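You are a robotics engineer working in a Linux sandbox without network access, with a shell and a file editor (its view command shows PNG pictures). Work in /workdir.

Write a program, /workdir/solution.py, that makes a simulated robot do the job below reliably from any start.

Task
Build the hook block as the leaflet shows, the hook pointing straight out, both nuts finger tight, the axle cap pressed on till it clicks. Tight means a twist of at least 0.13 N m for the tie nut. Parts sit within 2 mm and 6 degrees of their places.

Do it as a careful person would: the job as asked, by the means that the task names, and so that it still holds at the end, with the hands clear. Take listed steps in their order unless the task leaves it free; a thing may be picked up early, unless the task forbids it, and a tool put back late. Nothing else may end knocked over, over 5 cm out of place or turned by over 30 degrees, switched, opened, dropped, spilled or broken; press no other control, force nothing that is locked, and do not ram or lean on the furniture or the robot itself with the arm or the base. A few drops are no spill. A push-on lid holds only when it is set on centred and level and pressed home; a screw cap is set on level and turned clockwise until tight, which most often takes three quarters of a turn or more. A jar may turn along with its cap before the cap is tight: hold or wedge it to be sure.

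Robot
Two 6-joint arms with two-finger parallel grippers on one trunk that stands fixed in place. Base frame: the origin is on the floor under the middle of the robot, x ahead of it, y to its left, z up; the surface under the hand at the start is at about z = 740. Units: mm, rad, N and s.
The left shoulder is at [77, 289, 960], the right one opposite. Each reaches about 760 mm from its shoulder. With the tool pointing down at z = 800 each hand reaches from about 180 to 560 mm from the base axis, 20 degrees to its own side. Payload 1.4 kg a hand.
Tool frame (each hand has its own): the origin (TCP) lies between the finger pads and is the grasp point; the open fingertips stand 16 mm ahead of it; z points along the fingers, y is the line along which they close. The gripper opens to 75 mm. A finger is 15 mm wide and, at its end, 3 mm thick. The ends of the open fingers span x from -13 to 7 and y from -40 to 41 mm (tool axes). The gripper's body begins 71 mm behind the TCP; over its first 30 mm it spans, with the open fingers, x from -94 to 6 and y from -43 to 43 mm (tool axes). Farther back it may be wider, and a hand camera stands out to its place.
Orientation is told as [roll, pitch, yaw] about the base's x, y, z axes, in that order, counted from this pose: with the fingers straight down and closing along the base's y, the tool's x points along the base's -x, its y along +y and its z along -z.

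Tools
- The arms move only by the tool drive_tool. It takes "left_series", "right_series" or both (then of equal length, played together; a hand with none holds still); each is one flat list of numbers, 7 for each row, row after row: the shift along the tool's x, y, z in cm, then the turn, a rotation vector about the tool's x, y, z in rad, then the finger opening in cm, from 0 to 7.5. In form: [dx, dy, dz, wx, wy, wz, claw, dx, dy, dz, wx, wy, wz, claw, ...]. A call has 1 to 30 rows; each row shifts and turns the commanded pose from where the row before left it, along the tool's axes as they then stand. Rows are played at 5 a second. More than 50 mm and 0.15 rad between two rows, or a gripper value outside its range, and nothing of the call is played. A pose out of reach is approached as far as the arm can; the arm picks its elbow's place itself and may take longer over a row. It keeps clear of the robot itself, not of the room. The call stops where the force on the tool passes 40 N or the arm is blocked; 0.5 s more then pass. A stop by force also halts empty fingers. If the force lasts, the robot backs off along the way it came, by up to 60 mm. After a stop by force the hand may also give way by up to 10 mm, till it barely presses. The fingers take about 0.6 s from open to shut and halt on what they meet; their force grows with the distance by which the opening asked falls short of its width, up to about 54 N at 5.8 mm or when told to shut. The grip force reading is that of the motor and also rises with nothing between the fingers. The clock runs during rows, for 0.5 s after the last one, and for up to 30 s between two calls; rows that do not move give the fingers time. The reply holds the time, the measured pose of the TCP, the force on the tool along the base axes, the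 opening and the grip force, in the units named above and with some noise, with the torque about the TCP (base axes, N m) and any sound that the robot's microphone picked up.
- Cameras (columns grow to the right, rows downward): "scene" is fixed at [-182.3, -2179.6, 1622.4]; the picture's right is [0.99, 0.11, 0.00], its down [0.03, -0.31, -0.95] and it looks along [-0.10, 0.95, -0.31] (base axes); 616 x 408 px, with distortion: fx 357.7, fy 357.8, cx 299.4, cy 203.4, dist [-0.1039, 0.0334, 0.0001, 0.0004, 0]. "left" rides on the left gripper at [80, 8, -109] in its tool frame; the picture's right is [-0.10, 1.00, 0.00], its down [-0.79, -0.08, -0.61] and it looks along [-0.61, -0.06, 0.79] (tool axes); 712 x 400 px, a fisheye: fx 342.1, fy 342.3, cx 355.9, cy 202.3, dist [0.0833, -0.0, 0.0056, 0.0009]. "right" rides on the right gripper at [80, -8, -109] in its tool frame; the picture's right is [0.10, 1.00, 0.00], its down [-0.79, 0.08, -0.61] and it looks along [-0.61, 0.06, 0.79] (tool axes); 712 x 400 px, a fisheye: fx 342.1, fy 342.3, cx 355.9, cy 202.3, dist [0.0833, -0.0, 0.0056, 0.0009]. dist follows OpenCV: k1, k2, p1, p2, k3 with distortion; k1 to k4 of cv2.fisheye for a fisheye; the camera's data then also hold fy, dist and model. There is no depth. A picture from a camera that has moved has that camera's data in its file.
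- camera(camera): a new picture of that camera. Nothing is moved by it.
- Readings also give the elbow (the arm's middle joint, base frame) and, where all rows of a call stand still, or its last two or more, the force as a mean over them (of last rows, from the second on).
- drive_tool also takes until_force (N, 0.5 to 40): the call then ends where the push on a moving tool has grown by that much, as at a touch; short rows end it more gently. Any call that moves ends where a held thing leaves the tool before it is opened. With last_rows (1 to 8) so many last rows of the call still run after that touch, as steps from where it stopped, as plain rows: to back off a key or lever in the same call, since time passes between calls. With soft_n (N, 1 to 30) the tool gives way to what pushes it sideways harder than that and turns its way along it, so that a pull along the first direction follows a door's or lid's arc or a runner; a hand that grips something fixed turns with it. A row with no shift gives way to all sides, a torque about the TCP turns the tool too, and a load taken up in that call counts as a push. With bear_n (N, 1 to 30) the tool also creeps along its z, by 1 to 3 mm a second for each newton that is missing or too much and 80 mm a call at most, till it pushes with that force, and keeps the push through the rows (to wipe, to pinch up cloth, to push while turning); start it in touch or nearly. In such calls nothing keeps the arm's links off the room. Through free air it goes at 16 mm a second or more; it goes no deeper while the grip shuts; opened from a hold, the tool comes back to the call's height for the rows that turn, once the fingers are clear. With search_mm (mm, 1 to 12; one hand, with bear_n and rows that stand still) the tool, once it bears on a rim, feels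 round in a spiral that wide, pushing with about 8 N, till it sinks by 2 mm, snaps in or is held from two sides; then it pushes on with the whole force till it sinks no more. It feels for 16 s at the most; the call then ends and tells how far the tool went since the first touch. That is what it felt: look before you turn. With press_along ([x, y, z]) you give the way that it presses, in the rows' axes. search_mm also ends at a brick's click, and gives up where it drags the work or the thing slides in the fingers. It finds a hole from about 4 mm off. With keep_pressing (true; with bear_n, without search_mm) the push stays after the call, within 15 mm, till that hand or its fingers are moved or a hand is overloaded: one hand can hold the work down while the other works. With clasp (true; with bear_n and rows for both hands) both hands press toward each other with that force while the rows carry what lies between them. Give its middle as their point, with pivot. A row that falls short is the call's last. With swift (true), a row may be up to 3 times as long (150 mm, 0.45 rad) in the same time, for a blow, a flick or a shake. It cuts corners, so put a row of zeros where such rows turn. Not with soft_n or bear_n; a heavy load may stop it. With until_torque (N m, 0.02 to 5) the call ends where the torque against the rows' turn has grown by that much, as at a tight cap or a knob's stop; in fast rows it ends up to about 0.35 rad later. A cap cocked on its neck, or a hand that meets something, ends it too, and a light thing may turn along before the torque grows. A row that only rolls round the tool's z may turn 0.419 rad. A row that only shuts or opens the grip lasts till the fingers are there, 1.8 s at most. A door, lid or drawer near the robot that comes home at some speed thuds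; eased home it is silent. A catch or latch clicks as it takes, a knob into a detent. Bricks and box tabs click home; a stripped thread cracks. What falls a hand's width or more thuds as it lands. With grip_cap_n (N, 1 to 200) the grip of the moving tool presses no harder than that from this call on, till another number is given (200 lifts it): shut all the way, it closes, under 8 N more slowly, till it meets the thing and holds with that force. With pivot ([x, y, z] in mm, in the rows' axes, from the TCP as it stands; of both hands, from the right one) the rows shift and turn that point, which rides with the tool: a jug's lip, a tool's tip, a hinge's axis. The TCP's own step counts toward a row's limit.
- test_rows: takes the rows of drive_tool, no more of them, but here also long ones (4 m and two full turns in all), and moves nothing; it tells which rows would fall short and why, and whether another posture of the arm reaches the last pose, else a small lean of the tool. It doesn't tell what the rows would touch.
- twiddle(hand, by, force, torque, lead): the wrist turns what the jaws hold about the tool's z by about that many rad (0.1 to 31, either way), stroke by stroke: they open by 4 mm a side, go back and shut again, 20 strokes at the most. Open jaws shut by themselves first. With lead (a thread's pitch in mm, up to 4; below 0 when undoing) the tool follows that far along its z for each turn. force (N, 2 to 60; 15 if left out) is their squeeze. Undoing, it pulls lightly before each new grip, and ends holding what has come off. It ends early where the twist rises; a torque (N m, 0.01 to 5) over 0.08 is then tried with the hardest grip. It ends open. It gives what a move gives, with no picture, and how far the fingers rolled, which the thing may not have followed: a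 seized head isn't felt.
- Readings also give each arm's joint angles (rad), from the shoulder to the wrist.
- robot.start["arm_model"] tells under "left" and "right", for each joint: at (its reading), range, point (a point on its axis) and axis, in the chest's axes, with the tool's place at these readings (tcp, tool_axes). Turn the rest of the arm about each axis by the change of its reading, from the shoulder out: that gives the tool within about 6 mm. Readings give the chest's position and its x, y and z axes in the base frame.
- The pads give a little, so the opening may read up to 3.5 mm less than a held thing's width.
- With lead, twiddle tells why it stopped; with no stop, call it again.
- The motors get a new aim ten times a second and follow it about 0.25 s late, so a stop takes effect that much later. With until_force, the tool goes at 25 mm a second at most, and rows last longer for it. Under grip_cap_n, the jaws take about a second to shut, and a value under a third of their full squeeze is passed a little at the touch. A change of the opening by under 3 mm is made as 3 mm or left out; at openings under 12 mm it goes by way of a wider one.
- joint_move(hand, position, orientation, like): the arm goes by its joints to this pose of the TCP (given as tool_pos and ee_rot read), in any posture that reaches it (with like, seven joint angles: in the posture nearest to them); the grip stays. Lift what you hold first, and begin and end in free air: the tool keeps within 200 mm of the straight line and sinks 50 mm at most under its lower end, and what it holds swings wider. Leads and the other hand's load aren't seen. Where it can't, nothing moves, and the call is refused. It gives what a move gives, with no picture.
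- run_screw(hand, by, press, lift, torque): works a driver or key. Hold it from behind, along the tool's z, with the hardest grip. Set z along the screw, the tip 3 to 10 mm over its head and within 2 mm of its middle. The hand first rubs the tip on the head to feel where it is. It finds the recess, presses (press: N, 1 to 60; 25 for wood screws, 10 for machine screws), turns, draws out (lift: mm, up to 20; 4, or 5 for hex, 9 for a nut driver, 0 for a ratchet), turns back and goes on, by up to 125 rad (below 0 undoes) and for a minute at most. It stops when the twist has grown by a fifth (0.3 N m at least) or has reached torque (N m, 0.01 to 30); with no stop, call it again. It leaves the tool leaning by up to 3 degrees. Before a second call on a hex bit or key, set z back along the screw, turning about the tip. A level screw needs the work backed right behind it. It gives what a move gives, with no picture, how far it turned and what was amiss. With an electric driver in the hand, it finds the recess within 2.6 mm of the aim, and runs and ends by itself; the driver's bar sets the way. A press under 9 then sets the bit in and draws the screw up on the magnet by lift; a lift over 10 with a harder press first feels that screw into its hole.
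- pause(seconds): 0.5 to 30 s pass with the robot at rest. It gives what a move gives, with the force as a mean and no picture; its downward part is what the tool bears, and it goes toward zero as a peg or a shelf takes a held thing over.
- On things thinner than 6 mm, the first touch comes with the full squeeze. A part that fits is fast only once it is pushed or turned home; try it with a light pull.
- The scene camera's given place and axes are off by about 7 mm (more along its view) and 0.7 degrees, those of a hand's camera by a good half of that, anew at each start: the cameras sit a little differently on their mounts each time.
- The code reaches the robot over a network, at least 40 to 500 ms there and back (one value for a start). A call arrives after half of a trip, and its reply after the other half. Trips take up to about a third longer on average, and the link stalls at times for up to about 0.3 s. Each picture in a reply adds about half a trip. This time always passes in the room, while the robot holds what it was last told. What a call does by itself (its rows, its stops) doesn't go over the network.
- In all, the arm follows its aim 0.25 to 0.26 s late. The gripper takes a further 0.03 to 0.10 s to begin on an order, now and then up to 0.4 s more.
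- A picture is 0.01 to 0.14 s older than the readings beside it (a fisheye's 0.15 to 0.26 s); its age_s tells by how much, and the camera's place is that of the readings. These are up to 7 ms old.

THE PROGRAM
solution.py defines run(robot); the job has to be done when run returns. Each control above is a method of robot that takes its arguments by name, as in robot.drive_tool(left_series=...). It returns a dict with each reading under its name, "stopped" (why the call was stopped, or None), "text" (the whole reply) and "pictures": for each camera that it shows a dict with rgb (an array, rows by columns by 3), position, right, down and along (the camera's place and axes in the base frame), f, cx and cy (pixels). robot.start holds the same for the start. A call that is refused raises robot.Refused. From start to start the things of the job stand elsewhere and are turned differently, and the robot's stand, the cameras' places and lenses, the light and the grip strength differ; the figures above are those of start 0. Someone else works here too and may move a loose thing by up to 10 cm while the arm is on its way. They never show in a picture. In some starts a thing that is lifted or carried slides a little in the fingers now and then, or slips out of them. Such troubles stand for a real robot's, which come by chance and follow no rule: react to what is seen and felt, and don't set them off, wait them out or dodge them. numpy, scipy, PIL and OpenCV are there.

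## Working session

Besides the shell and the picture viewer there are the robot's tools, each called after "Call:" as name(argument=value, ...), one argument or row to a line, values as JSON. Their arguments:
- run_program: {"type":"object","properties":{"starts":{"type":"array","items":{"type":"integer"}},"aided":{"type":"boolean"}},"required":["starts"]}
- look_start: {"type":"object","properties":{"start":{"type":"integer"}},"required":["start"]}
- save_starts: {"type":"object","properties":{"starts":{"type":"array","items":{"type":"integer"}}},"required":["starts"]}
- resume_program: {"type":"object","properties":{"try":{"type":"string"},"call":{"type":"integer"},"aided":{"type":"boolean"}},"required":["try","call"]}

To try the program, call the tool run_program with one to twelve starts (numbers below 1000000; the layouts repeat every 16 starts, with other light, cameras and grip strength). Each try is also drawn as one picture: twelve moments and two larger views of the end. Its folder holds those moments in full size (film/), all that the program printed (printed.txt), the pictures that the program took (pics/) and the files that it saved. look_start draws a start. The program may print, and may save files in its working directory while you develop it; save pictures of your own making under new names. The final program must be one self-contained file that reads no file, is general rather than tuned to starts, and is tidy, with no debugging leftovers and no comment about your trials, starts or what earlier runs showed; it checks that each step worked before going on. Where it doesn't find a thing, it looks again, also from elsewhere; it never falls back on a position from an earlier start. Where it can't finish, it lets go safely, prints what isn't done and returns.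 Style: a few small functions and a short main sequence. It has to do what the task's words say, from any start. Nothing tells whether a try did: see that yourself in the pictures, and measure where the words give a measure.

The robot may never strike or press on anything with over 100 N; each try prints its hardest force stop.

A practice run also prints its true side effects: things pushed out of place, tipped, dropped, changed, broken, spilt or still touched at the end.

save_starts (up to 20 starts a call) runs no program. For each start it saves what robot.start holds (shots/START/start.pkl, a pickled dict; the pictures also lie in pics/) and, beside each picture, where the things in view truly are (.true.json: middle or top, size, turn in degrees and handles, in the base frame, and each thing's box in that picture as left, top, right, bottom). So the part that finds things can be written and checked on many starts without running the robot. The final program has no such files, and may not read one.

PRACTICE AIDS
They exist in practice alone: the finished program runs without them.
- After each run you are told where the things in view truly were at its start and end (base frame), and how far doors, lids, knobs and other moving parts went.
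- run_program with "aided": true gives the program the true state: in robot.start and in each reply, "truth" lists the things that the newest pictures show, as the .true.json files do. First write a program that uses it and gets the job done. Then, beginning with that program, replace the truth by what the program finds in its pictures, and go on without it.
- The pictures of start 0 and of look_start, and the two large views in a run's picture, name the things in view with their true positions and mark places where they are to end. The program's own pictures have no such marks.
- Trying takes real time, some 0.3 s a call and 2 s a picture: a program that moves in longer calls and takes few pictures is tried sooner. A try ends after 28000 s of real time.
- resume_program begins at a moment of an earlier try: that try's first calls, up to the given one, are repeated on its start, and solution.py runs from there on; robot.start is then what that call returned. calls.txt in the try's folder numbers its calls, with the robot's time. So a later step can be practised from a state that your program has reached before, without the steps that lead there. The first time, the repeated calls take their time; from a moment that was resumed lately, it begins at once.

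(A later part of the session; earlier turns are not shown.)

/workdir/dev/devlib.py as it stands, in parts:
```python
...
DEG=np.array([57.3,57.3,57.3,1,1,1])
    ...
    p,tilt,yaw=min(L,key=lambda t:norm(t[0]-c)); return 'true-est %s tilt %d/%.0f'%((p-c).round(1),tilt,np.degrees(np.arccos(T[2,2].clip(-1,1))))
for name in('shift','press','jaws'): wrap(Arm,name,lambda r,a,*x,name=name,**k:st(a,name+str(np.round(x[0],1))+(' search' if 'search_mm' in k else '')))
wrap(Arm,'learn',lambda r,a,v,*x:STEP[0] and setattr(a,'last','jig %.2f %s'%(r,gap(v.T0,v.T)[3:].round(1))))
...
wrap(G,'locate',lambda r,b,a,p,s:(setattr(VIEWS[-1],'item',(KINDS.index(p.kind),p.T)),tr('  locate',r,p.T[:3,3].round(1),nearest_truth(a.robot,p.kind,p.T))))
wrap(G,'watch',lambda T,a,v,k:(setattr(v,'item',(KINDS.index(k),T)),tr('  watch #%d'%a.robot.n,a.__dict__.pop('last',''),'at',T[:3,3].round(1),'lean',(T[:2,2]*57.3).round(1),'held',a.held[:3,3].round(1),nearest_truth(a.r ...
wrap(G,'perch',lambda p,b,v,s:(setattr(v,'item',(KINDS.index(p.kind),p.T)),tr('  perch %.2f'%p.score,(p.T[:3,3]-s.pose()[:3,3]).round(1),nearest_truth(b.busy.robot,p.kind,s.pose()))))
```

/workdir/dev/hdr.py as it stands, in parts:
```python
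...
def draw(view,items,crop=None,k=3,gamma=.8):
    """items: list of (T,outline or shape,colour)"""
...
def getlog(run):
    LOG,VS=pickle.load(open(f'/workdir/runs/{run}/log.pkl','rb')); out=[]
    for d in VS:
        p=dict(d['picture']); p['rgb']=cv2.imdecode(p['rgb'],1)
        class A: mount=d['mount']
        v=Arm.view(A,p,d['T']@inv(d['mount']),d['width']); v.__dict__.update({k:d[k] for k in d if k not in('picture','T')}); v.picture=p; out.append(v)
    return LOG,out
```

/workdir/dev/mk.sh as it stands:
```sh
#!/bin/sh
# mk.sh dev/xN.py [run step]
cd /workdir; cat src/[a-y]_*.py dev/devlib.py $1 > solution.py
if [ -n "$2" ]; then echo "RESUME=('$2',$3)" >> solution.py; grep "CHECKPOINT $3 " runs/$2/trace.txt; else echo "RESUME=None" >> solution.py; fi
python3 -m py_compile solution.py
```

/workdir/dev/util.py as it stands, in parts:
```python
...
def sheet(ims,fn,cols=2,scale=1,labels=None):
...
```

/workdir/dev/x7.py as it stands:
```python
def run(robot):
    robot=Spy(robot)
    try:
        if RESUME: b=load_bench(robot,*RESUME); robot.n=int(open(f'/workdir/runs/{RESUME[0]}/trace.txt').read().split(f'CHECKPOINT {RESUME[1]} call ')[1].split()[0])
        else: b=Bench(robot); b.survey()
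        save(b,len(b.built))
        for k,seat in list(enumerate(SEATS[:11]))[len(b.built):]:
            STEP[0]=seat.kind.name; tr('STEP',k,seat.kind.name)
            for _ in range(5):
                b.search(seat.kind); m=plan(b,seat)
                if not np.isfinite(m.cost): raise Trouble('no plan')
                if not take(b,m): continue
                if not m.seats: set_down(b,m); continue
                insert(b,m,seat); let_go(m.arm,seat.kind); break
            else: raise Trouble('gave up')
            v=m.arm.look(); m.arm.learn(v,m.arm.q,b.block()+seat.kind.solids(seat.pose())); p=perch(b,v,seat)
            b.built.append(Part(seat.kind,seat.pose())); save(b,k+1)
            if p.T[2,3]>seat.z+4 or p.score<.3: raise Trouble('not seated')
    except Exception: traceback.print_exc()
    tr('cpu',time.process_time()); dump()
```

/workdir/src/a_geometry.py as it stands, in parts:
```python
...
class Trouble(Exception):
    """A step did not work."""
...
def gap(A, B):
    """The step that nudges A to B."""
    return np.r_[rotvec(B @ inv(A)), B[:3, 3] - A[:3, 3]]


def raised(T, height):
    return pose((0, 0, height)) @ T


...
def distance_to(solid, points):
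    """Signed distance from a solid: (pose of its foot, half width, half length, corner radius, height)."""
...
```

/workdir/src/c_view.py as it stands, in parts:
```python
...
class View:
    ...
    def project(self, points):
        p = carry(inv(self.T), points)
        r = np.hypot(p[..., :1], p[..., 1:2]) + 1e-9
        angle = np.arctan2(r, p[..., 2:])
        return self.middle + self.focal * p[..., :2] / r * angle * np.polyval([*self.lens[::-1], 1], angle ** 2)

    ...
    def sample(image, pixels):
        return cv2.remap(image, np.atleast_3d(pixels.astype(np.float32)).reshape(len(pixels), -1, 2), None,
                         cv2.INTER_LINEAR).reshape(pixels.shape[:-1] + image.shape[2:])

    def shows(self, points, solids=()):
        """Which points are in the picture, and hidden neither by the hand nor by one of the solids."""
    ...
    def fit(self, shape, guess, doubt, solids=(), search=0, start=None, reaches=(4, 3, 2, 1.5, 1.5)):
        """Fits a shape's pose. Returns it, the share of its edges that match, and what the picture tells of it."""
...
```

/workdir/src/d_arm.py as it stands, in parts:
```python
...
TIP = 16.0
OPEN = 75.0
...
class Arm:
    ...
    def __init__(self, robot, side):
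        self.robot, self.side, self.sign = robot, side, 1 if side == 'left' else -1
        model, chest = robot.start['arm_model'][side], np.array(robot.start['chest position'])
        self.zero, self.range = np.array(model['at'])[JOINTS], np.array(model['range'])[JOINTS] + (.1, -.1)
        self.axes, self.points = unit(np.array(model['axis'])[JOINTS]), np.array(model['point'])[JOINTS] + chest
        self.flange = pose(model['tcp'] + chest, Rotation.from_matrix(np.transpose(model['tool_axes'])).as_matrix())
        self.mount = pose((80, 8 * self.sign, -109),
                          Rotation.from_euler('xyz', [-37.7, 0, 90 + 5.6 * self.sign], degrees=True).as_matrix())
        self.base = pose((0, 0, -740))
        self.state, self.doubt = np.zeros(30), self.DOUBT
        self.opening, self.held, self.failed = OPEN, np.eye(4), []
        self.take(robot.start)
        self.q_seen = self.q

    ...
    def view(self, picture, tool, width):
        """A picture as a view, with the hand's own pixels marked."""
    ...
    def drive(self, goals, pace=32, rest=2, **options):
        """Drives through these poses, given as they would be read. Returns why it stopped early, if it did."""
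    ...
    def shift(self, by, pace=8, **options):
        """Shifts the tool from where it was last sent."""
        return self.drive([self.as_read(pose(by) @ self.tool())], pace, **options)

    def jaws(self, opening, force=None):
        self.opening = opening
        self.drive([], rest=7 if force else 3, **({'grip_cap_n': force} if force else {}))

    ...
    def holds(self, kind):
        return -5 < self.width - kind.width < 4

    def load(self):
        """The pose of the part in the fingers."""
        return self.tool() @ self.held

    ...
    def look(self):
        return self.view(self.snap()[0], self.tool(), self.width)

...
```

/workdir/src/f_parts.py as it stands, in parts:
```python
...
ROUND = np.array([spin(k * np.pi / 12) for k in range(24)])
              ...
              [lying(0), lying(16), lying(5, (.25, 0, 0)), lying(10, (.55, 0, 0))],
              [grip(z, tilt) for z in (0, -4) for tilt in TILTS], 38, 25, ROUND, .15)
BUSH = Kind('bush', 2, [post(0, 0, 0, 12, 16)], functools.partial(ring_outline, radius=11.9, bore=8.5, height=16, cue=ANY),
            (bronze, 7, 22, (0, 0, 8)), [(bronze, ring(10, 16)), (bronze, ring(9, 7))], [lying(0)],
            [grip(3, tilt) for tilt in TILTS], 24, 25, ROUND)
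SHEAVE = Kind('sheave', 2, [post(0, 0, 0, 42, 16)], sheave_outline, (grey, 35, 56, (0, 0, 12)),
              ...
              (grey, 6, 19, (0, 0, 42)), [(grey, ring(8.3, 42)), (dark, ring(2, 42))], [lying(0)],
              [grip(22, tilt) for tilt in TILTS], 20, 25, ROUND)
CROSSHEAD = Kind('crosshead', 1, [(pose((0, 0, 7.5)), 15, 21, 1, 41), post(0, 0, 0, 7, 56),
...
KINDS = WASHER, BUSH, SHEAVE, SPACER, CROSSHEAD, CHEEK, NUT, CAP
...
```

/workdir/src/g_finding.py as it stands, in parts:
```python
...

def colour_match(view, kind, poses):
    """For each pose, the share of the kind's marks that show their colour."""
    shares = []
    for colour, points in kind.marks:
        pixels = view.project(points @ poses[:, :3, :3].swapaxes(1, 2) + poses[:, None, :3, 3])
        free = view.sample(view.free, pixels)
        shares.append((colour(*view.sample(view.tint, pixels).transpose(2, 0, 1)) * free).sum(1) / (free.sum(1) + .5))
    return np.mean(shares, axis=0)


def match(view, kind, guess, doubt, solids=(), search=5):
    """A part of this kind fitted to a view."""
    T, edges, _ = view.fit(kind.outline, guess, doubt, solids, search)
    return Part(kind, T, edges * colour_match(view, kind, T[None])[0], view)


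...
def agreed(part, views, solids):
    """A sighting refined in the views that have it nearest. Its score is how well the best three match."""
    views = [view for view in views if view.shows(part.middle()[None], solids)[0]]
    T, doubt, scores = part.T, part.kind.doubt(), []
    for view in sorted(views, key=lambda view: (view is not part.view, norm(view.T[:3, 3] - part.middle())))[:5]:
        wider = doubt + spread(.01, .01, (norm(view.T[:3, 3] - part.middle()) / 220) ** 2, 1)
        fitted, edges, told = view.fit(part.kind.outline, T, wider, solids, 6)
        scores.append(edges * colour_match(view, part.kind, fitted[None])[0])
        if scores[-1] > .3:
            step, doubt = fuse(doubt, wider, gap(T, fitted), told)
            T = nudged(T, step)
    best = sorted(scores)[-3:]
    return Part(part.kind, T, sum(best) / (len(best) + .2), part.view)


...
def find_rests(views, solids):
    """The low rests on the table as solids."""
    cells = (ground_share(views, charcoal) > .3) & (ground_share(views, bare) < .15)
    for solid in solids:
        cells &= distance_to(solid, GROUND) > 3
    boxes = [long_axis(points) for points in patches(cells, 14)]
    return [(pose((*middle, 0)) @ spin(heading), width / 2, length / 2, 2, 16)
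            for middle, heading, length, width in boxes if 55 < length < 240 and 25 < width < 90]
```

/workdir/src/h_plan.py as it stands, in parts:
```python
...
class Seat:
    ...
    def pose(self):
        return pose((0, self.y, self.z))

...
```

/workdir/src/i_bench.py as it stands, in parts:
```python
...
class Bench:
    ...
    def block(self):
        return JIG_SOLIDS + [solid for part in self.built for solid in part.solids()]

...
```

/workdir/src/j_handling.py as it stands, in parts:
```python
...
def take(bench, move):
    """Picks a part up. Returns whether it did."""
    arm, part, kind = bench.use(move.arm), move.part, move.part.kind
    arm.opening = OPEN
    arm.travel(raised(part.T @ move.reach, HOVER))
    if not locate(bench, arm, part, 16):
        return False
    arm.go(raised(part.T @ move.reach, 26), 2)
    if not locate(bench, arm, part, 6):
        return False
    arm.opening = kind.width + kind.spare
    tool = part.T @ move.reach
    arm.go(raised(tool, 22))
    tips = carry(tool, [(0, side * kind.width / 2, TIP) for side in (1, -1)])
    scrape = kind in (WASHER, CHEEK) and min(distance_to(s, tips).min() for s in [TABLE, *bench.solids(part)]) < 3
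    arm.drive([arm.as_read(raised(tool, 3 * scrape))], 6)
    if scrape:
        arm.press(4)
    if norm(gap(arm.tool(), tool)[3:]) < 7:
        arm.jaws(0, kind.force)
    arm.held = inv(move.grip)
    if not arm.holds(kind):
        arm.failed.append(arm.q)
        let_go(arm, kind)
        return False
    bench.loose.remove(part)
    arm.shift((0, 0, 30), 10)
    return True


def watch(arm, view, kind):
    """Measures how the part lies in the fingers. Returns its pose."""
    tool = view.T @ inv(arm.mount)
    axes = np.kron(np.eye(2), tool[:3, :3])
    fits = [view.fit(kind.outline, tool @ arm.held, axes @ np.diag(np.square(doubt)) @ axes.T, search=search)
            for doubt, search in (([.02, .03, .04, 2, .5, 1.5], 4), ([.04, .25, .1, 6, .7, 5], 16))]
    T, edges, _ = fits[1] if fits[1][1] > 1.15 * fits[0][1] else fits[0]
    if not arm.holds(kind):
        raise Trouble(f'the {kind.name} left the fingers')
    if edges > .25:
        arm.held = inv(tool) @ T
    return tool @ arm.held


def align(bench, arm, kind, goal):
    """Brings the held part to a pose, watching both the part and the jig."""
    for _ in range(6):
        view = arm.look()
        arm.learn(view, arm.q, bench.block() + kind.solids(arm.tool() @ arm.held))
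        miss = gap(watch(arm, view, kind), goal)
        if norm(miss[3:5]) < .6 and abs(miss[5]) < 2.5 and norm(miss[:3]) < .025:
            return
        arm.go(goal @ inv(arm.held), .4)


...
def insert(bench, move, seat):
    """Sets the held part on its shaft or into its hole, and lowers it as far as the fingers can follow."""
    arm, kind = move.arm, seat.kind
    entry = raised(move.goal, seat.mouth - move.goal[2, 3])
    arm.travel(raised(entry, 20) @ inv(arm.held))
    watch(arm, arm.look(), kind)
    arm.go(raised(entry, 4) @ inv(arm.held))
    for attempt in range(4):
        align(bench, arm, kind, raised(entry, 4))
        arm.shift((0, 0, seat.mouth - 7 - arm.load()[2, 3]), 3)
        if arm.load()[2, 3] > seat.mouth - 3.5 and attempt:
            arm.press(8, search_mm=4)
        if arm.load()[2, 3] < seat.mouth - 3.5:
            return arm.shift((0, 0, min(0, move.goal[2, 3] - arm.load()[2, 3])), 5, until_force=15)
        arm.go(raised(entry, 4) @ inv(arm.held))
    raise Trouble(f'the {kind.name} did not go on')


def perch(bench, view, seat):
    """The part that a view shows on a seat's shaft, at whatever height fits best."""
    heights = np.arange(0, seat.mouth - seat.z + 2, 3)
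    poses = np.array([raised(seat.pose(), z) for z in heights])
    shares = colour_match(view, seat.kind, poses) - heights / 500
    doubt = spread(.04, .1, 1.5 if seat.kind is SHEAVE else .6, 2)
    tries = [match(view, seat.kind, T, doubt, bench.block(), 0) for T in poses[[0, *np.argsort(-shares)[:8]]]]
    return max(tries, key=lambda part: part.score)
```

```bash
cd /workdir; awk '/STEP 3/,0' runs/018_start0/trace.txt | cut -c1-150; grep -h "perch\|search\|STEP" runs/018_start6/trace.txt runs/018_start12/trace.txt | paste -s | sed 's/STEP/\nSTEP/g'; grep -h -B1 "shift\[ *0\. *0\. *-1[01]\." runs/018_start6/trace.txt runs/018_start12/trace.txt | grep -v "^--" | cut -c1-140
```

```text
STEP 3 washer
 plan left 4.7 at [-131.  379.   16.] tilts 0.40 0.40 goal [ 0. 24. 46.] seats
  locate True [-133.3  377.2   16.5] true-est [ 2.3  1.8 -1. ] tilt 0/1
  locate True [-132.6  376.7   16.1] true-est [ 1.6  2.4 -0.6] tilt 0/1
  press4 #147 tip [-132.5  372.6   18.1] load [-132.1  375.6   18.2] F [-1.3, 0.8, 7.4] w 51.8  
  jaws0 #148 tip [-130.5  372.1   18.5] load [-130.1  375.2   18.6] F [2.5, 0.8, 6.5] w 36.8  
  shift[ 0  0 30] #149 tip [-132.1  373.    46.3] load [-131.1  376.6   44.7] F [-0.4, -0.1, -1.7] w 36.8  
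  watch #151 jig 0.75 [-1.  -0.4 -0.2] at [-4.3 25.8 95.5] lean [-1.8  1.8] held [ 5.8 -0.3 13.8] true-est [ 0.4 -1.9 -1. ] tilt 0/3
  watch #156 jig 0.72 [-0.2 -0.3 -0.5] at [-0.4 25.2 79.1] lean [ 1.2 -3.4] held [ 6.7 -0.3 13. ] true-est [ 1.4 -1.1 -1.6] tilt 3/4
  watch #160 jig 0.71 [-0.2 -0.4 -0.2] at [-0.1 23.5 78.8] lean [-0.2  1. ] held [ 6.4 -0.3 12.7] true-est [ 1.1 -1.5 -1.3] tilt 2/1
  shift[  0.    0.  -11.8] #161 tip [ 3.8 16.7 70.9] load [-0.2 22.7 71.3] F [-0.1, -1.2, 6.9] w 36.8  
  watch #166 jig 0.75 [ 0.9  1.  -0.1] at [ 1.1 25.3 77.7] lean [-0.2 -0. ] held [ 6.4 -0.3 12.7] true-est [ 0.9 -1.3 -1.2] tilt 26/0
  watch #171 jig 0.75 [-0.1 -0.2  0.2] at [-0.9 24.  78.2] lean [ 0.2 -0.1] held [ 6.4 -0.3 12.7] true-est [ 0.9 -1.  -1.7] tilt 26/0
  watch #176 jig 0.75 [-0.3 -0.1 -0.4] at [-0.7 23.9 76.6] lean [ 0.2 -0.1] held [ 6.4 -0.3 12.7] true-est [ 0.7 -1.9 -1.1] tilt 25/0
  watch #181 jig 0.73 [ 0.2 -0.   0.4] at [ 0.3 23.5 79.9] lean [-0.2  0.1] held [ 6.4 -0.3 12.7] true-est [ 0.7 -1.5 -1.4] tilt 25/0
  shift[  0.    0.  -12.9] #182 tip [ 4.8 17.2 70.1] load [ 0.8 23.2 70.7] F [3.5, -3.1, 8.2] w 36.8  
  press8 search #183 tip [ 5.7 17.  66.7] load [ 1.7 23.1 66.6] F [3.0, -3.4, 11.4] w 36.8  
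  shift[  0.    0.  -20.6] #184 tip [ 6.8 14.7 47.4] load [ 2.9 20.8 47.2] F [-0.4, -1.7, 8.9] w 36.8  
  jaws52.0 #185 tip [-5.8 31.3 36.1] load [-9.7 37.4 36.5] F [-2.6, 0.8, 2.5] w 51.8  
  shift[ 0  0 50] #186 tip [-7.2 33.7 79.8] load [-11.1  39.8  80.3] F [-0.9, -1.3, -1.8] w 51.8  
  perch 0.13 [ 0.2  0.1 24.4] true-est [ 17.  -23.   -0.5] tilt 180/0
CHECKPOINT 4 call 187
cpu 33.809050175

STEP 0 washer	  perch 0.65 [ 0.  -0.1 -0.3] true-est [ 0.   0.  -0.5] tilt 0/0	
STEP 1 bush	  perch 0.30 [ 0.1  0.  -0.5] true-est [0. 0. 0.] tilt 0/0	
STEP 2 sheave	  perch 0.55 [-0.4 -0.2  0.1] true-est [0. 0. 0.] tilt 0/0	
STEP 3 washer	  perch 0.79 [-0.3 -0.2 -0.1] true-est [ 0.   0.  -0.5] tilt 0/0	
STEP 4 bush	  perch 0.36 [ 0.   0.1 -0.3] true-est [0. 0. 0.] tilt 0/0	
STEP 5 sheave	  perch 0.52 [-1.2 -0.3  1. ] true-est [-1.  0.  0.] tilt 0/0	
STEP 6 washer	  perch 0.74 [-0.1  0.1  0.4] true-est [ 0.   0.  -0.5] tilt 0/0	
STEP 7 spacer	  perch 0.27 [-0.1 -0.1  0. ] 	
STEP 0 washer	  perch 0.54 [-0.2 -0.1 -0.2] true-est [ 0.   0.  -0.5] tilt 0/0	
STEP 1 bush	  perch 0.42 [-0.5  0.   1.8] true-est [0. 0. 0.] tilt 0/0	
STEP 2 sheave	  perch 0.62 [0.5 0.4 0. ] true-est [1. 0. 0.] tilt 0/0	
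STEP 3 washer	  perch 0.69 [-0.  -0.2  0.2] true-est [ 0.   0.  -0.5] tilt 0/0	
STEP 4 bush	  perch 0.32 [-0.3 -0.7  4.9] true-est [0. 0. 0.] tilt 0/0
  watch #57 jig 0.82 [ 0.2  0.3 -0.1] at [ 0.4 24.3 78.6] lean [-0.2 -0.6] held [-0.8  0.3 15.2] true-est [ 0.6  0.7 -0.1] tilt 1/1
  shift[  0.    0.  -11.6] #58 tip [-0.1 22.6 67.1] load [-0.4 23.3 67.8] F [0.1, -0.5, 1.5] w 36.8  
  watch #91 jig 0.71 [ 0.1  0.4 -0. ] at [ 0.3 24.2 77.1] lean [-0.3 -0. ] held [ 6.9  0.  15.3] true-est [-0.3  0.8  0.9] tilt 2/0
  shift[  0.    0.  -10.1] #92 tip [ 2.3 17.5 69.7] load [ 0.6 23.9 67.8] F [-0.9, 0.2, 0.7] w 22.6  
  watch #124 jig 0.76 [-0.3 -0.1  0. ] at [-0.2 23.7 78.1] lean [ 0.1 -0.1] held [  0.1 -25.5  27.4] true-est [ 0.2  0.3 -0.1] tilt 0/0
  shift[  0.    0.  -11.1] #125 tip [-19.3  41.9  76.6] load [-0.2 24.5 66.1] F [-1.4, 1.5, -3.2] w 31.0  
  watch #158 jig 0.75 [-0.1 -0.2  0.1] at [-0.3 23.7 77.7] lean [-0.1 -0.2] held [-0.6  0.2 15.4] true-est [ 0.3  0.3 -0.2] tilt 2/0
  shift[  0.    0.  -10.7] #159 tip [-0.3 22.7 66. ] load [-0.2 23.3 66.6] F [-1.9, 1.0, 0.5] w 36.5  
  watch #202 jig 0.64 [-0.1  0.1 -0. ] at [-0.2 24.1 78. ] lean [-0.1 -0.3] held [ 5.1  0.1 20.3] true-est [-0.8  1.   1. ] tilt 1/0
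  shift[  0.   0. -11.] #203 tip [ 1.  19.9 72.6] load [ 0.3 22.9 66.6] F [-0.1, 1.3, 0.8] w 22.9  
  watch #242 jig 0.80 [0.5 0.3 0. ] at [ 0.4 24.1 78.1] lean [ 0.1 -0.3] held [ -1.6 -25.1  29. ] true-est [ 0.6 -0.  -0.1] tilt 0/0
  shift[  0.    0.  -11.1] #243 tip [-22.   36.6  78.3] load [ 0.5 23.9 66.8] F [-2.2, 2.7, -3.5] w 31.0  
  watch #282 jig 0.70 [-0.1 -0.1  0.2] at [ 0.1 24.2 78.2] lean [ 0.1 -0.1] held [ 4.3 -0.1 15.1] true-est [-0.1 -1.2 -0.7] tilt 1/0
  shift[  0.    0.  -11.2] #283 tip [ 0.4 20.2 67.1] load [-0.9 24.4 67.3] F [-0.4, 0.4, 1.3] w 36.5  
  watch #304 jig 0.79 [ 0.2  0.4 -0.1] at [  0.2 -29.7  86.4] lean [ 0.1 -0.1] held [-2.4 -0.2 37.7] 
  shift[  0.    0.  -10.4] #305 tip [  0.5 -31.9  98.6] load [  0.7 -29.5  76.9] F [0.4, 0.2, -0.8] w 19.1  
  watch #64 jig 0.83 [-0.2  0.   0. ] at [ 0.5 24.3 77.7] lean [0.1 0.1] held [ 5.4  0.2 15.3] true-est [ 0.5  0.7 -1.2] tilt 7/0
  shift[  0.    0.  -10.7] #65 tip [-0.3 28.9 72.9] load [-0.6 23.5 72. ] F [1.9, 1.0, 10.7] w 35.6  
  watch #89 jig 0.82 [-0.2  0.1  0.1] at [-0.3 24.  77.2] lean [-0.1  0.4] held [ 4.9  0.1 15.8] true-est [ 0.3 -0.1 -0.7] tilt 8/0
  shift[  0.    0.  -10.2] #90 tip [-0.3 28.6 68.5] load [-0.5 23.9 67.1] F [0.4, 0.4, 1.1] w 35.6  
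  watch #117 jig 0.79 [ 0.2 -0.5  0.1] at [ 0.2 23.9 78.4] lean [-0.1 -0.1] held [-1.5 -0.1 17.6] true-est [-1.2  0.2  2.6] tilt 1/0
  shift[  0.    0.  -11.4] #118 tip [-0.4 23.6 68.4] load [ 1.  23.1 66.9] F [-0.3, -0.1, 1.6] w 22.6  
  watch #142 jig 0.72 [-0.2  0.3 -0.1] at [-0.2 24.4 77.8] lean [0.1 0. ] held [-2.1 25.2 28.6] true-est [ 0.2 -0.4  0.2] tilt 0/0
  shift[  0.    0.  -10.8] #143 tip [-23.4  12.2  77.1] load [-0.7 24.9 65.9] F [1.6, 1.2, -2.6] w 31.2  
  watch #165 jig 0.66 [ 0.  -0.3  0.2] at [-0.2 24.1 78.2] lean [ 0.1 -0.4] held [ 0.2  0.2 16.1] true-est [ 0.2 -0.1  0.3] tilt 1/0
  shift[  0.    0.  -11.2] #166 tip [-0.1 24.5 67.9] load [-0.3 24.3 67.8] F [-0.2, -0.7, 1.0] w 37.0  
  watch #204 jig 0.83 [-0.1  0.   0.2] at [ 0.2 23.7 77.8] lean [-0.3  0.1] held [-8.9 -0.1 18.8] true-est [-0.1  0.3  2.2] tilt 1/0
  shift[  0.    0.  -10.8] #205 tip [-3.6 17.  73. ] load [ 0.2 23.8 67.8] F [-0.1, -0.3, 0.6] w 22.7  
```

```bash
cd /workdir && cat > dev/show.py <<'EOF'
# show.py 'run,run' 'tag filter expr' [slice] [crop] [k]
exec(open('/workdir/dev/hdr.py').read())
W=[]
for r in sys.argv[1].split(','):
    LOG,V=getlog(r); W+=[(r,v) for v in V if eval(sys.argv[2],dict(t=v.tag,n=v.n,v=v))]
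if len(sys.argv)>3: W=eval('W['+sys.argv[3]+']')
c=int(sys.argv[4]) if len(sys.argv)>4 else 66; ims=[]
for r,v in W:
    it=getattr(v,'item',None)
    ims.append(draw(v,[(it[1],KINDS[it[0]].outline,(255,0,255)),(np.eye(4),jig_outline,(0,255,255))],crop=c,k=396/2/c) if it else draw(v,[],crop=(156,0,556,400),k=.99))
sheet(ims,'tmp/a.png',4,labels=[f'{r[-2:]} {v.n} {v.tag}' for r,v in W])
EOF
python3 dev/show.py 018_start0,018_start6,018_start12 "n in (166,187) and v.side=='left' and 'washer' in t or 'perch' in t or ('run' in t and ('bush' in t or 'spacer' in t)) or n in (117,204,304,91,64,142)" | tail -3
```

```text
(no output)
```

View /workdir/tmp/a.png

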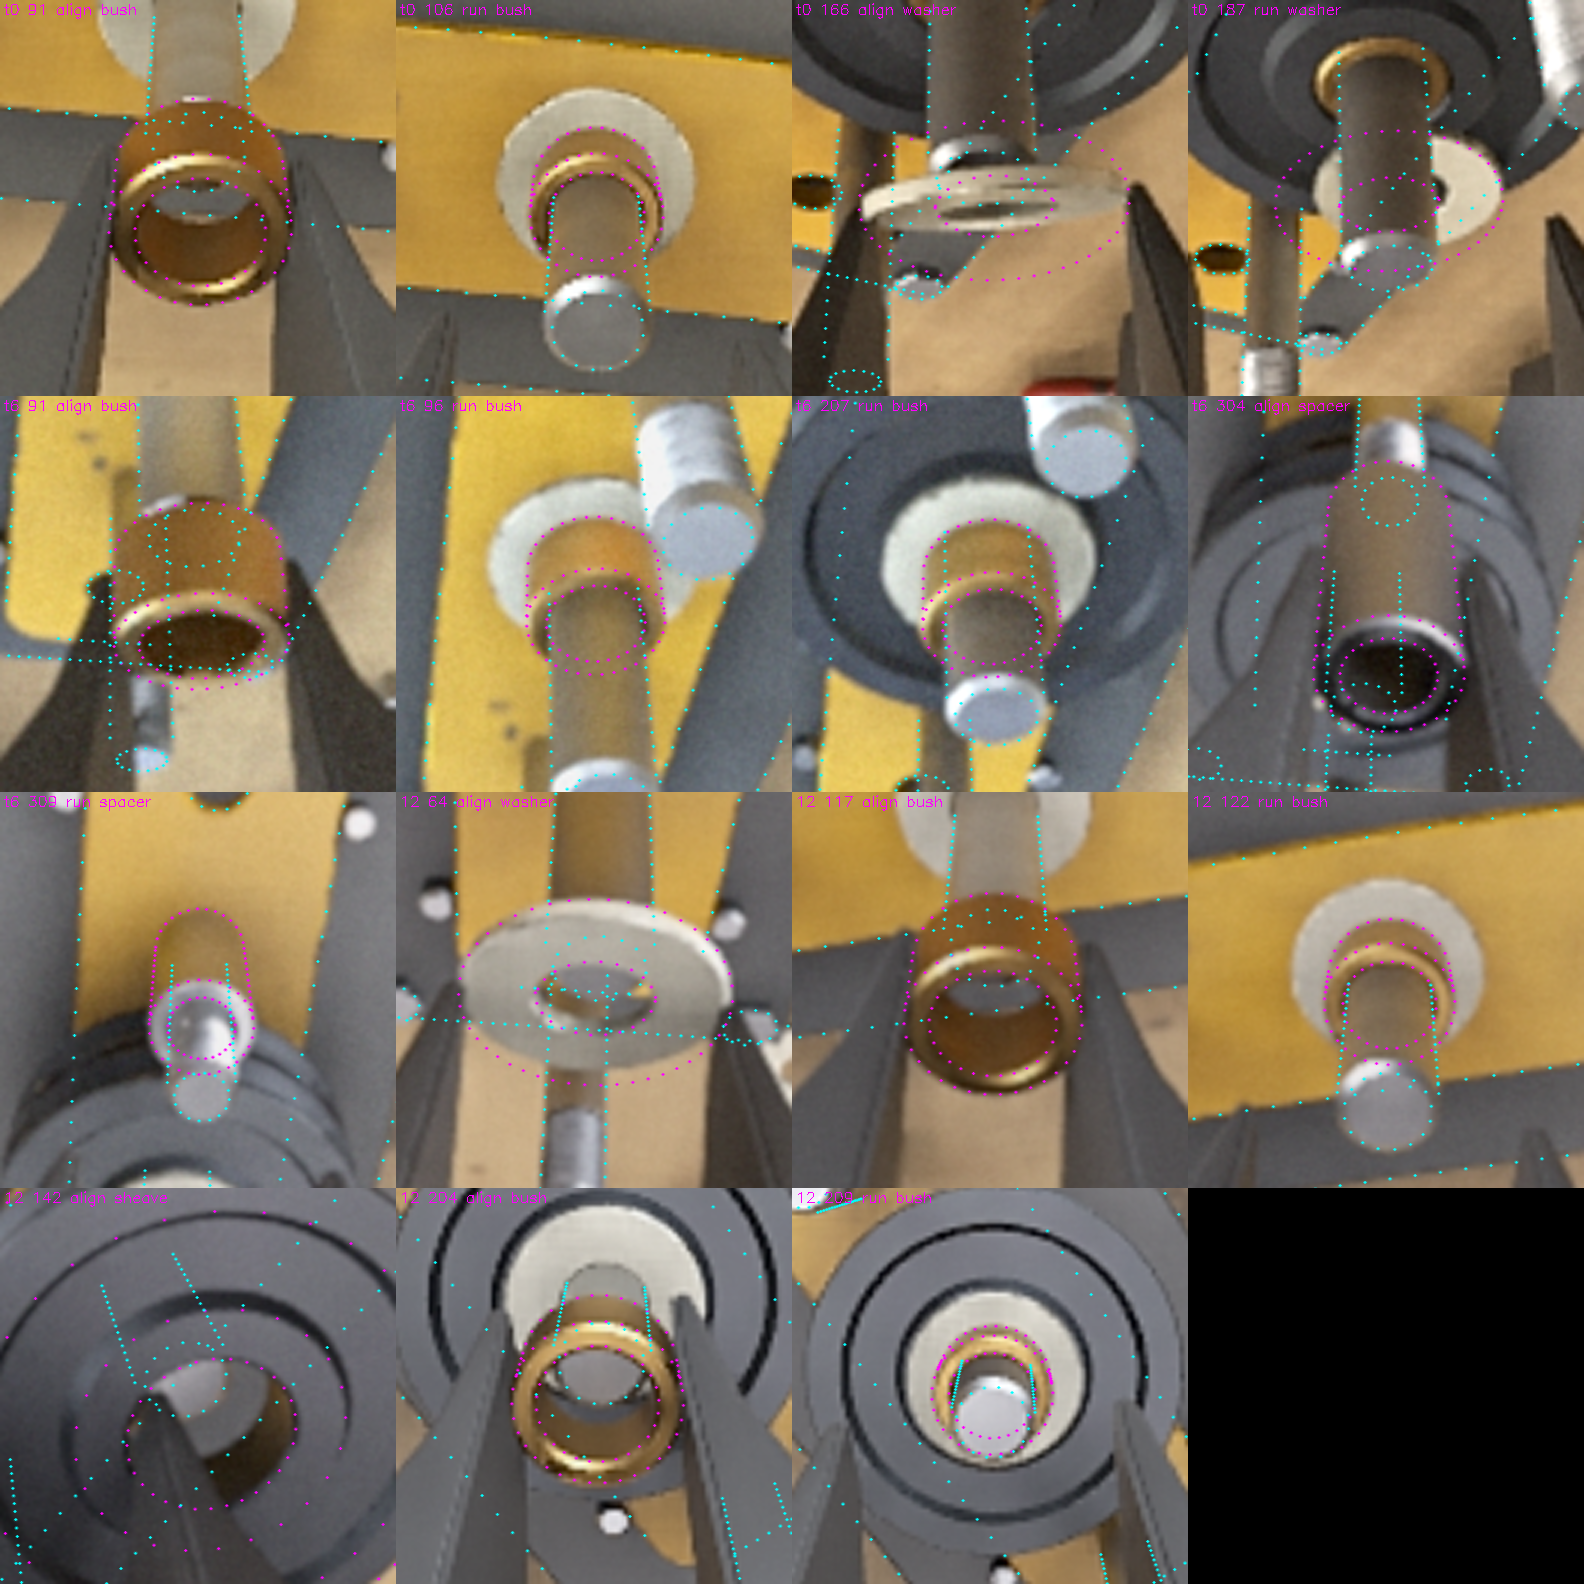

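```bash
cd /workdir && python3 - <<'EOF'
p='/workdir/src/g_finding.py'; s=open(p).read()
s=s.replace('''def colour_match(view, kind, poses):
    """For each pose, the share of the kind's marks that show their colour."""
    shares = []
    for colour, points in kind.marks:
        pixels = view.project(points @ poses[:, :3, :3].swapaxes(1, 2) + poses[:, None, :3, 3])
        free = view.sample(view.free, pixels)
        shares.append((colour(*view.sample(view.tint, pixels).transpose(2, 0, 1)) * free).sum(1) / (free.sum(1) + .5))
    return np.mean(shares, axis=0)
''','''def colour_match(view, kind, poses, solids=()):
    """For each pose, the share of the kind's marks in sight that show their colour."""
    hits = count = 0
    for colour, points in kind.marks:
        points = points @ poses[:, :3, :3].swapaxes(1, 2) + poses[:, None, :3, 3]
        seen = view.shows(points.reshape(-1, 3), solids).reshape(len(poses), -1)
        hits += (colour(*view.sample(view.tint, view.project(points)).transpose(2, 0, 1)) * seen).mean(1)
        count += seen.mean(1)
    return hits / (count + .05 * len(kind.marks))
''')
s=s.replace("colour_match(view, kind, T[None])[0]","colour_match(view, kind, T[None], solids)[0]").replace("colour_match(view, part.kind, fitted[None])[0]","colour_match(view, part.kind, fitted[None], solids)[0]")
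open(p,'w').write(s)
p='/workdir/src/c_view.py'; s=open(p).read()
s=s.replace('''        for solid in solids:
            distance = distance_to(solid, sight)
            seen &= (distance.min(1) > 1.5) | (abs(distance[:, 0]) < 1.5)
''','''        for solid in solids:
            if distance_to(solid, sight[:, ::10]).min() < 20:
                distance = distance_to(solid, sight)
                seen &= (distance.min(1) > 1.5) | (abs(distance[:, 0]) < 1.5) & (distance.min(1) > -2)
''')
open(p,'w').write(s)
p='/workdir/src/f_parts.py'; s=open(p).read()
s=s.replace("radius=11.9, bore=8.5","radius=11.8, bore=8.45").replace("38, 25, ROUND, .15)","38, 50, ROUND, .15)").replace("24, 25, ROUND)","24, 40, ROUND)").replace("20, 25, ROUND)","20, 40, ROUND)")
open(p,'w').write(s)
p='/workdir/src/j_handling.py'; s=open(p).read()
s=s.replace('''    arm.held = inv(move.grip)
''','''    offset = gap(arm.tool(), tool)[3:] * (1, 1, not scrape) @ tool[:3, :3]
    arm.held = arm.taken = pose(offset * (1, 0, 1)) @ inv(move.grip)
''')
a=s.index('def watch('); b=s.index('def align(')
s=s[:a]+'''def watch(arm, view, kind):
    """Measures how the part lies in the fingers, trusting how it was taken unless it has slid. Returns its pose."""
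    if not arm.holds(kind):
        raise Trouble(f'the {kind.name} left the fingers')
    tool = view.T @ inv(arm.mount)
    axes = np.kron(np.eye(2), tool[:3, :3])
    loose, firm = (axes * np.square(doubt) @ axes.T for doubt in ([.05, .1, .06, 4, .7, 4], [.03, .05, .04, 1.5, .5, .8]))
    pivots = [pose((0, 0, TIP), (0, angle, 0)) @ pose((0, 0, -TIP)) for angle in np.linspace(-.6, .6, 9)]
    T, edges, _ = max((view.fit(kind.outline, tool @ pivot @ arm.taken, loose, search=12) for pivot in pivots),
                      key=lambda fit: fit[1] - .1 * norm(gap(tool @ arm.taken, fit[0])[:3]))
    if edges > .3:
        arm.held = inv(tool) @ view.fit(kind.outline, tool @ arm.taken, firm, start=T)[0]
        if norm(gap(arm.taken, arm.held) * (25, 25, 25, 1, 1, 1)) > 4:
            arm.held = arm.taken = inv(tool) @ T
    return tool @ arm.held


'''+s[b:]
a=s.index('    for attempt in range(4):\n        align'); b=s.index('def perch(')
s=s[:a]+'''    for radius in 2, 3, 4:
        align(bench, arm, kind, raised(entry, 3.5))
        arm.stir(radius, arm.load()[2, 3] - seat.mouth + 3)
        arm.shift((0, 0, -4), 2)
        T = watch(arm, arm.look(), kind)
        if T[2, 3] < seat.mouth - 4 and T[2, 2] > .98:
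            return arm.shift((0, 0, min(0, move.goal[2, 3] - T[2, 3])), 5, until_force=15)
        arm.shift((0, 0, 14))
    raise Trouble(f'the {kind.name} did not go on')


'''+s[b:]
s=s.replace("shares = colour_match(view, seat.kind, poses) -","shares = colour_match(view, seat.kind, poses, bench.block()) -")
open(p,'w').write(s)
p='/workdir/src/d_arm.py'; s=open(p).read()
s=s.replace('''    def jaws(self''','''    def stir(self, radius, depth):
        """Goes down in small circles, so that a chamfer finds its hole before the push grows."""
        share = np.linspace(0, 1, 29)[1:]
        angle, wide = share * 8 * np.pi, radius * np.minimum(1, 7 * np.minimum(share, 1 - share))
        return self.drive([pose(by) @ self.reading for by in zip(wide * np.cos(angle), wide * np.sin(angle), -depth * share)])

    def jaws(self''')
s=s.replace("self.opening, self.held, self.failed = OPEN, np.eye(4), []","self.opening, self.failed = OPEN, []\n        self.held = self.taken = np.eye(4)")
open(p,'w').write(s)
p='/workdir/dev/devlib.py'; s=open(p).read()
s=s.replace("for name in('shift','press','jaws')","for name in('shift','press','jaws','stir')").replace("'held',a.held[:3,3].round(1),","'held',a.held[:3,3].round(1),(a.held-a.taken)[:3,3].round(1),")
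open(p,'w').write(s)
p='/workdir/dev/x7.py'; s=open(p).read()
s=s.replace("seat.z+4 or p.score<.3","seat.z+7 or p.score<.2")
open(p,'w').write(s)
EOF
cat > dev/t_watch.py <<'EOF'
exec(open('/workdir/dev/hdr.py').read())
LOG,V=getlog(sys.argv[1]); V={v.n:v for v in V}
for n in eval(sys.argv[2]):
    v=V[n]; k=KINDS[v.item[0]]
    class A: mount=v.mount; holds=lambda k:True
    tool=v.T@inv(v.mount); A.held=A.taken=inv(tool)@v.item[1]; t=time.process_time()
    T=watch(A,v,k); print(n,gap(v.item[1],T)*DEG,time.process_time()-t)
EOF
python3 dev/t_watch.py 018_start0 "[160,166,171]"; python3 dev/t_watch.py 018_start12 "[64,89,117,142,204]"; dev/mk.sh dev/x7.py 018_start6 8
```

```text
160 [-1.78 -1.06  0.03 -0.08  0.03 -0.01] 0.05987938100000001
166 [ 0.88  0.9   0.08  1.21 -1.89  1.46] 0.059052410999999916
171 [ 1.5   0.92 -0.02  1.04 -1.7   1.25] 0.05782128300000022
64 [-0.2   0.01  0.   -0.01 -0.04 -0.02] 0.05806352299999995
89 [-0.34  0.04 -0.01 -0.01 -0.07 -0.04] 0.05665353499999992
117 [ 0.06 -0.25  0.   -0.1   0.03  0.17] 0.060579089999999836
142 [-0.02  0.   -0.    0.   -0.   -0.  ] 0.07859771900000023
204 [-0.08 -0.01 -0.01 -0.01 -0.09  0.12] 0.0605325699999999
CHECKPOINT 8 call 309
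```

```bash
cd /workdir; ls; wc -l src/* dev/*
```

```text
__pycache__
dev
pics
runs
shots
solution.py
src
start0
tmp
    84 src/a_geometry.py
    82 src/b_outlines.py
   167 src/c_view.py
   212 src/d_arm.py
    56 src/e_survey.py
   159 src/f_parts.py
   110 src/g_finding.py
   124 src/h_plan.py
    60 src/i_bench.py
   117 src/j_handling.py
     7 src/y_steps.py
    58 dev/base.py
     8 dev/calls.py
    26 dev/data.py
    79 dev/devlib.py
    28 dev/e1.py
    27 dev/e2.py
    47 dev/fingers.py
    56 dev/fit0.py
    35 dev/fit1.py
    35 dev/fit2.py
    53 dev/fit3.py
    45 dev/fit4.py
    28 dev/hdr.py
     5 dev/mk.sh
    11 dev/show.py
     8 dev/t.py
    27 dev/t_batch.py
    48 dev/t_batch2.py
    24 dev/t_batch3.py
    33 dev/t_batch4.py
    20 dev/t_batch5.py
     9 dev/t_batch6.py
    15 dev/t_body.py
    42 dev/t_bundle.py
    12 dev/t_c.py
    21 dev/t_cal.py
    21 dev/t_det.py
    13 dev/t_err.py
    19 dev/t_hook.py
     7 dev/t_l.py
    27 dev/t_plan.py
     4 dev/t_s.py
     7 dev/t_watch.py
    30 dev/util.py
    29 dev/x1.py
    20 dev/x2.py
    50 dev/x3.py
    15 dev/x4.py
    13 dev/x5.py
    17 dev/x6.py
    20 dev/x7.py
    12 dev/x8.py
  2282 total
```

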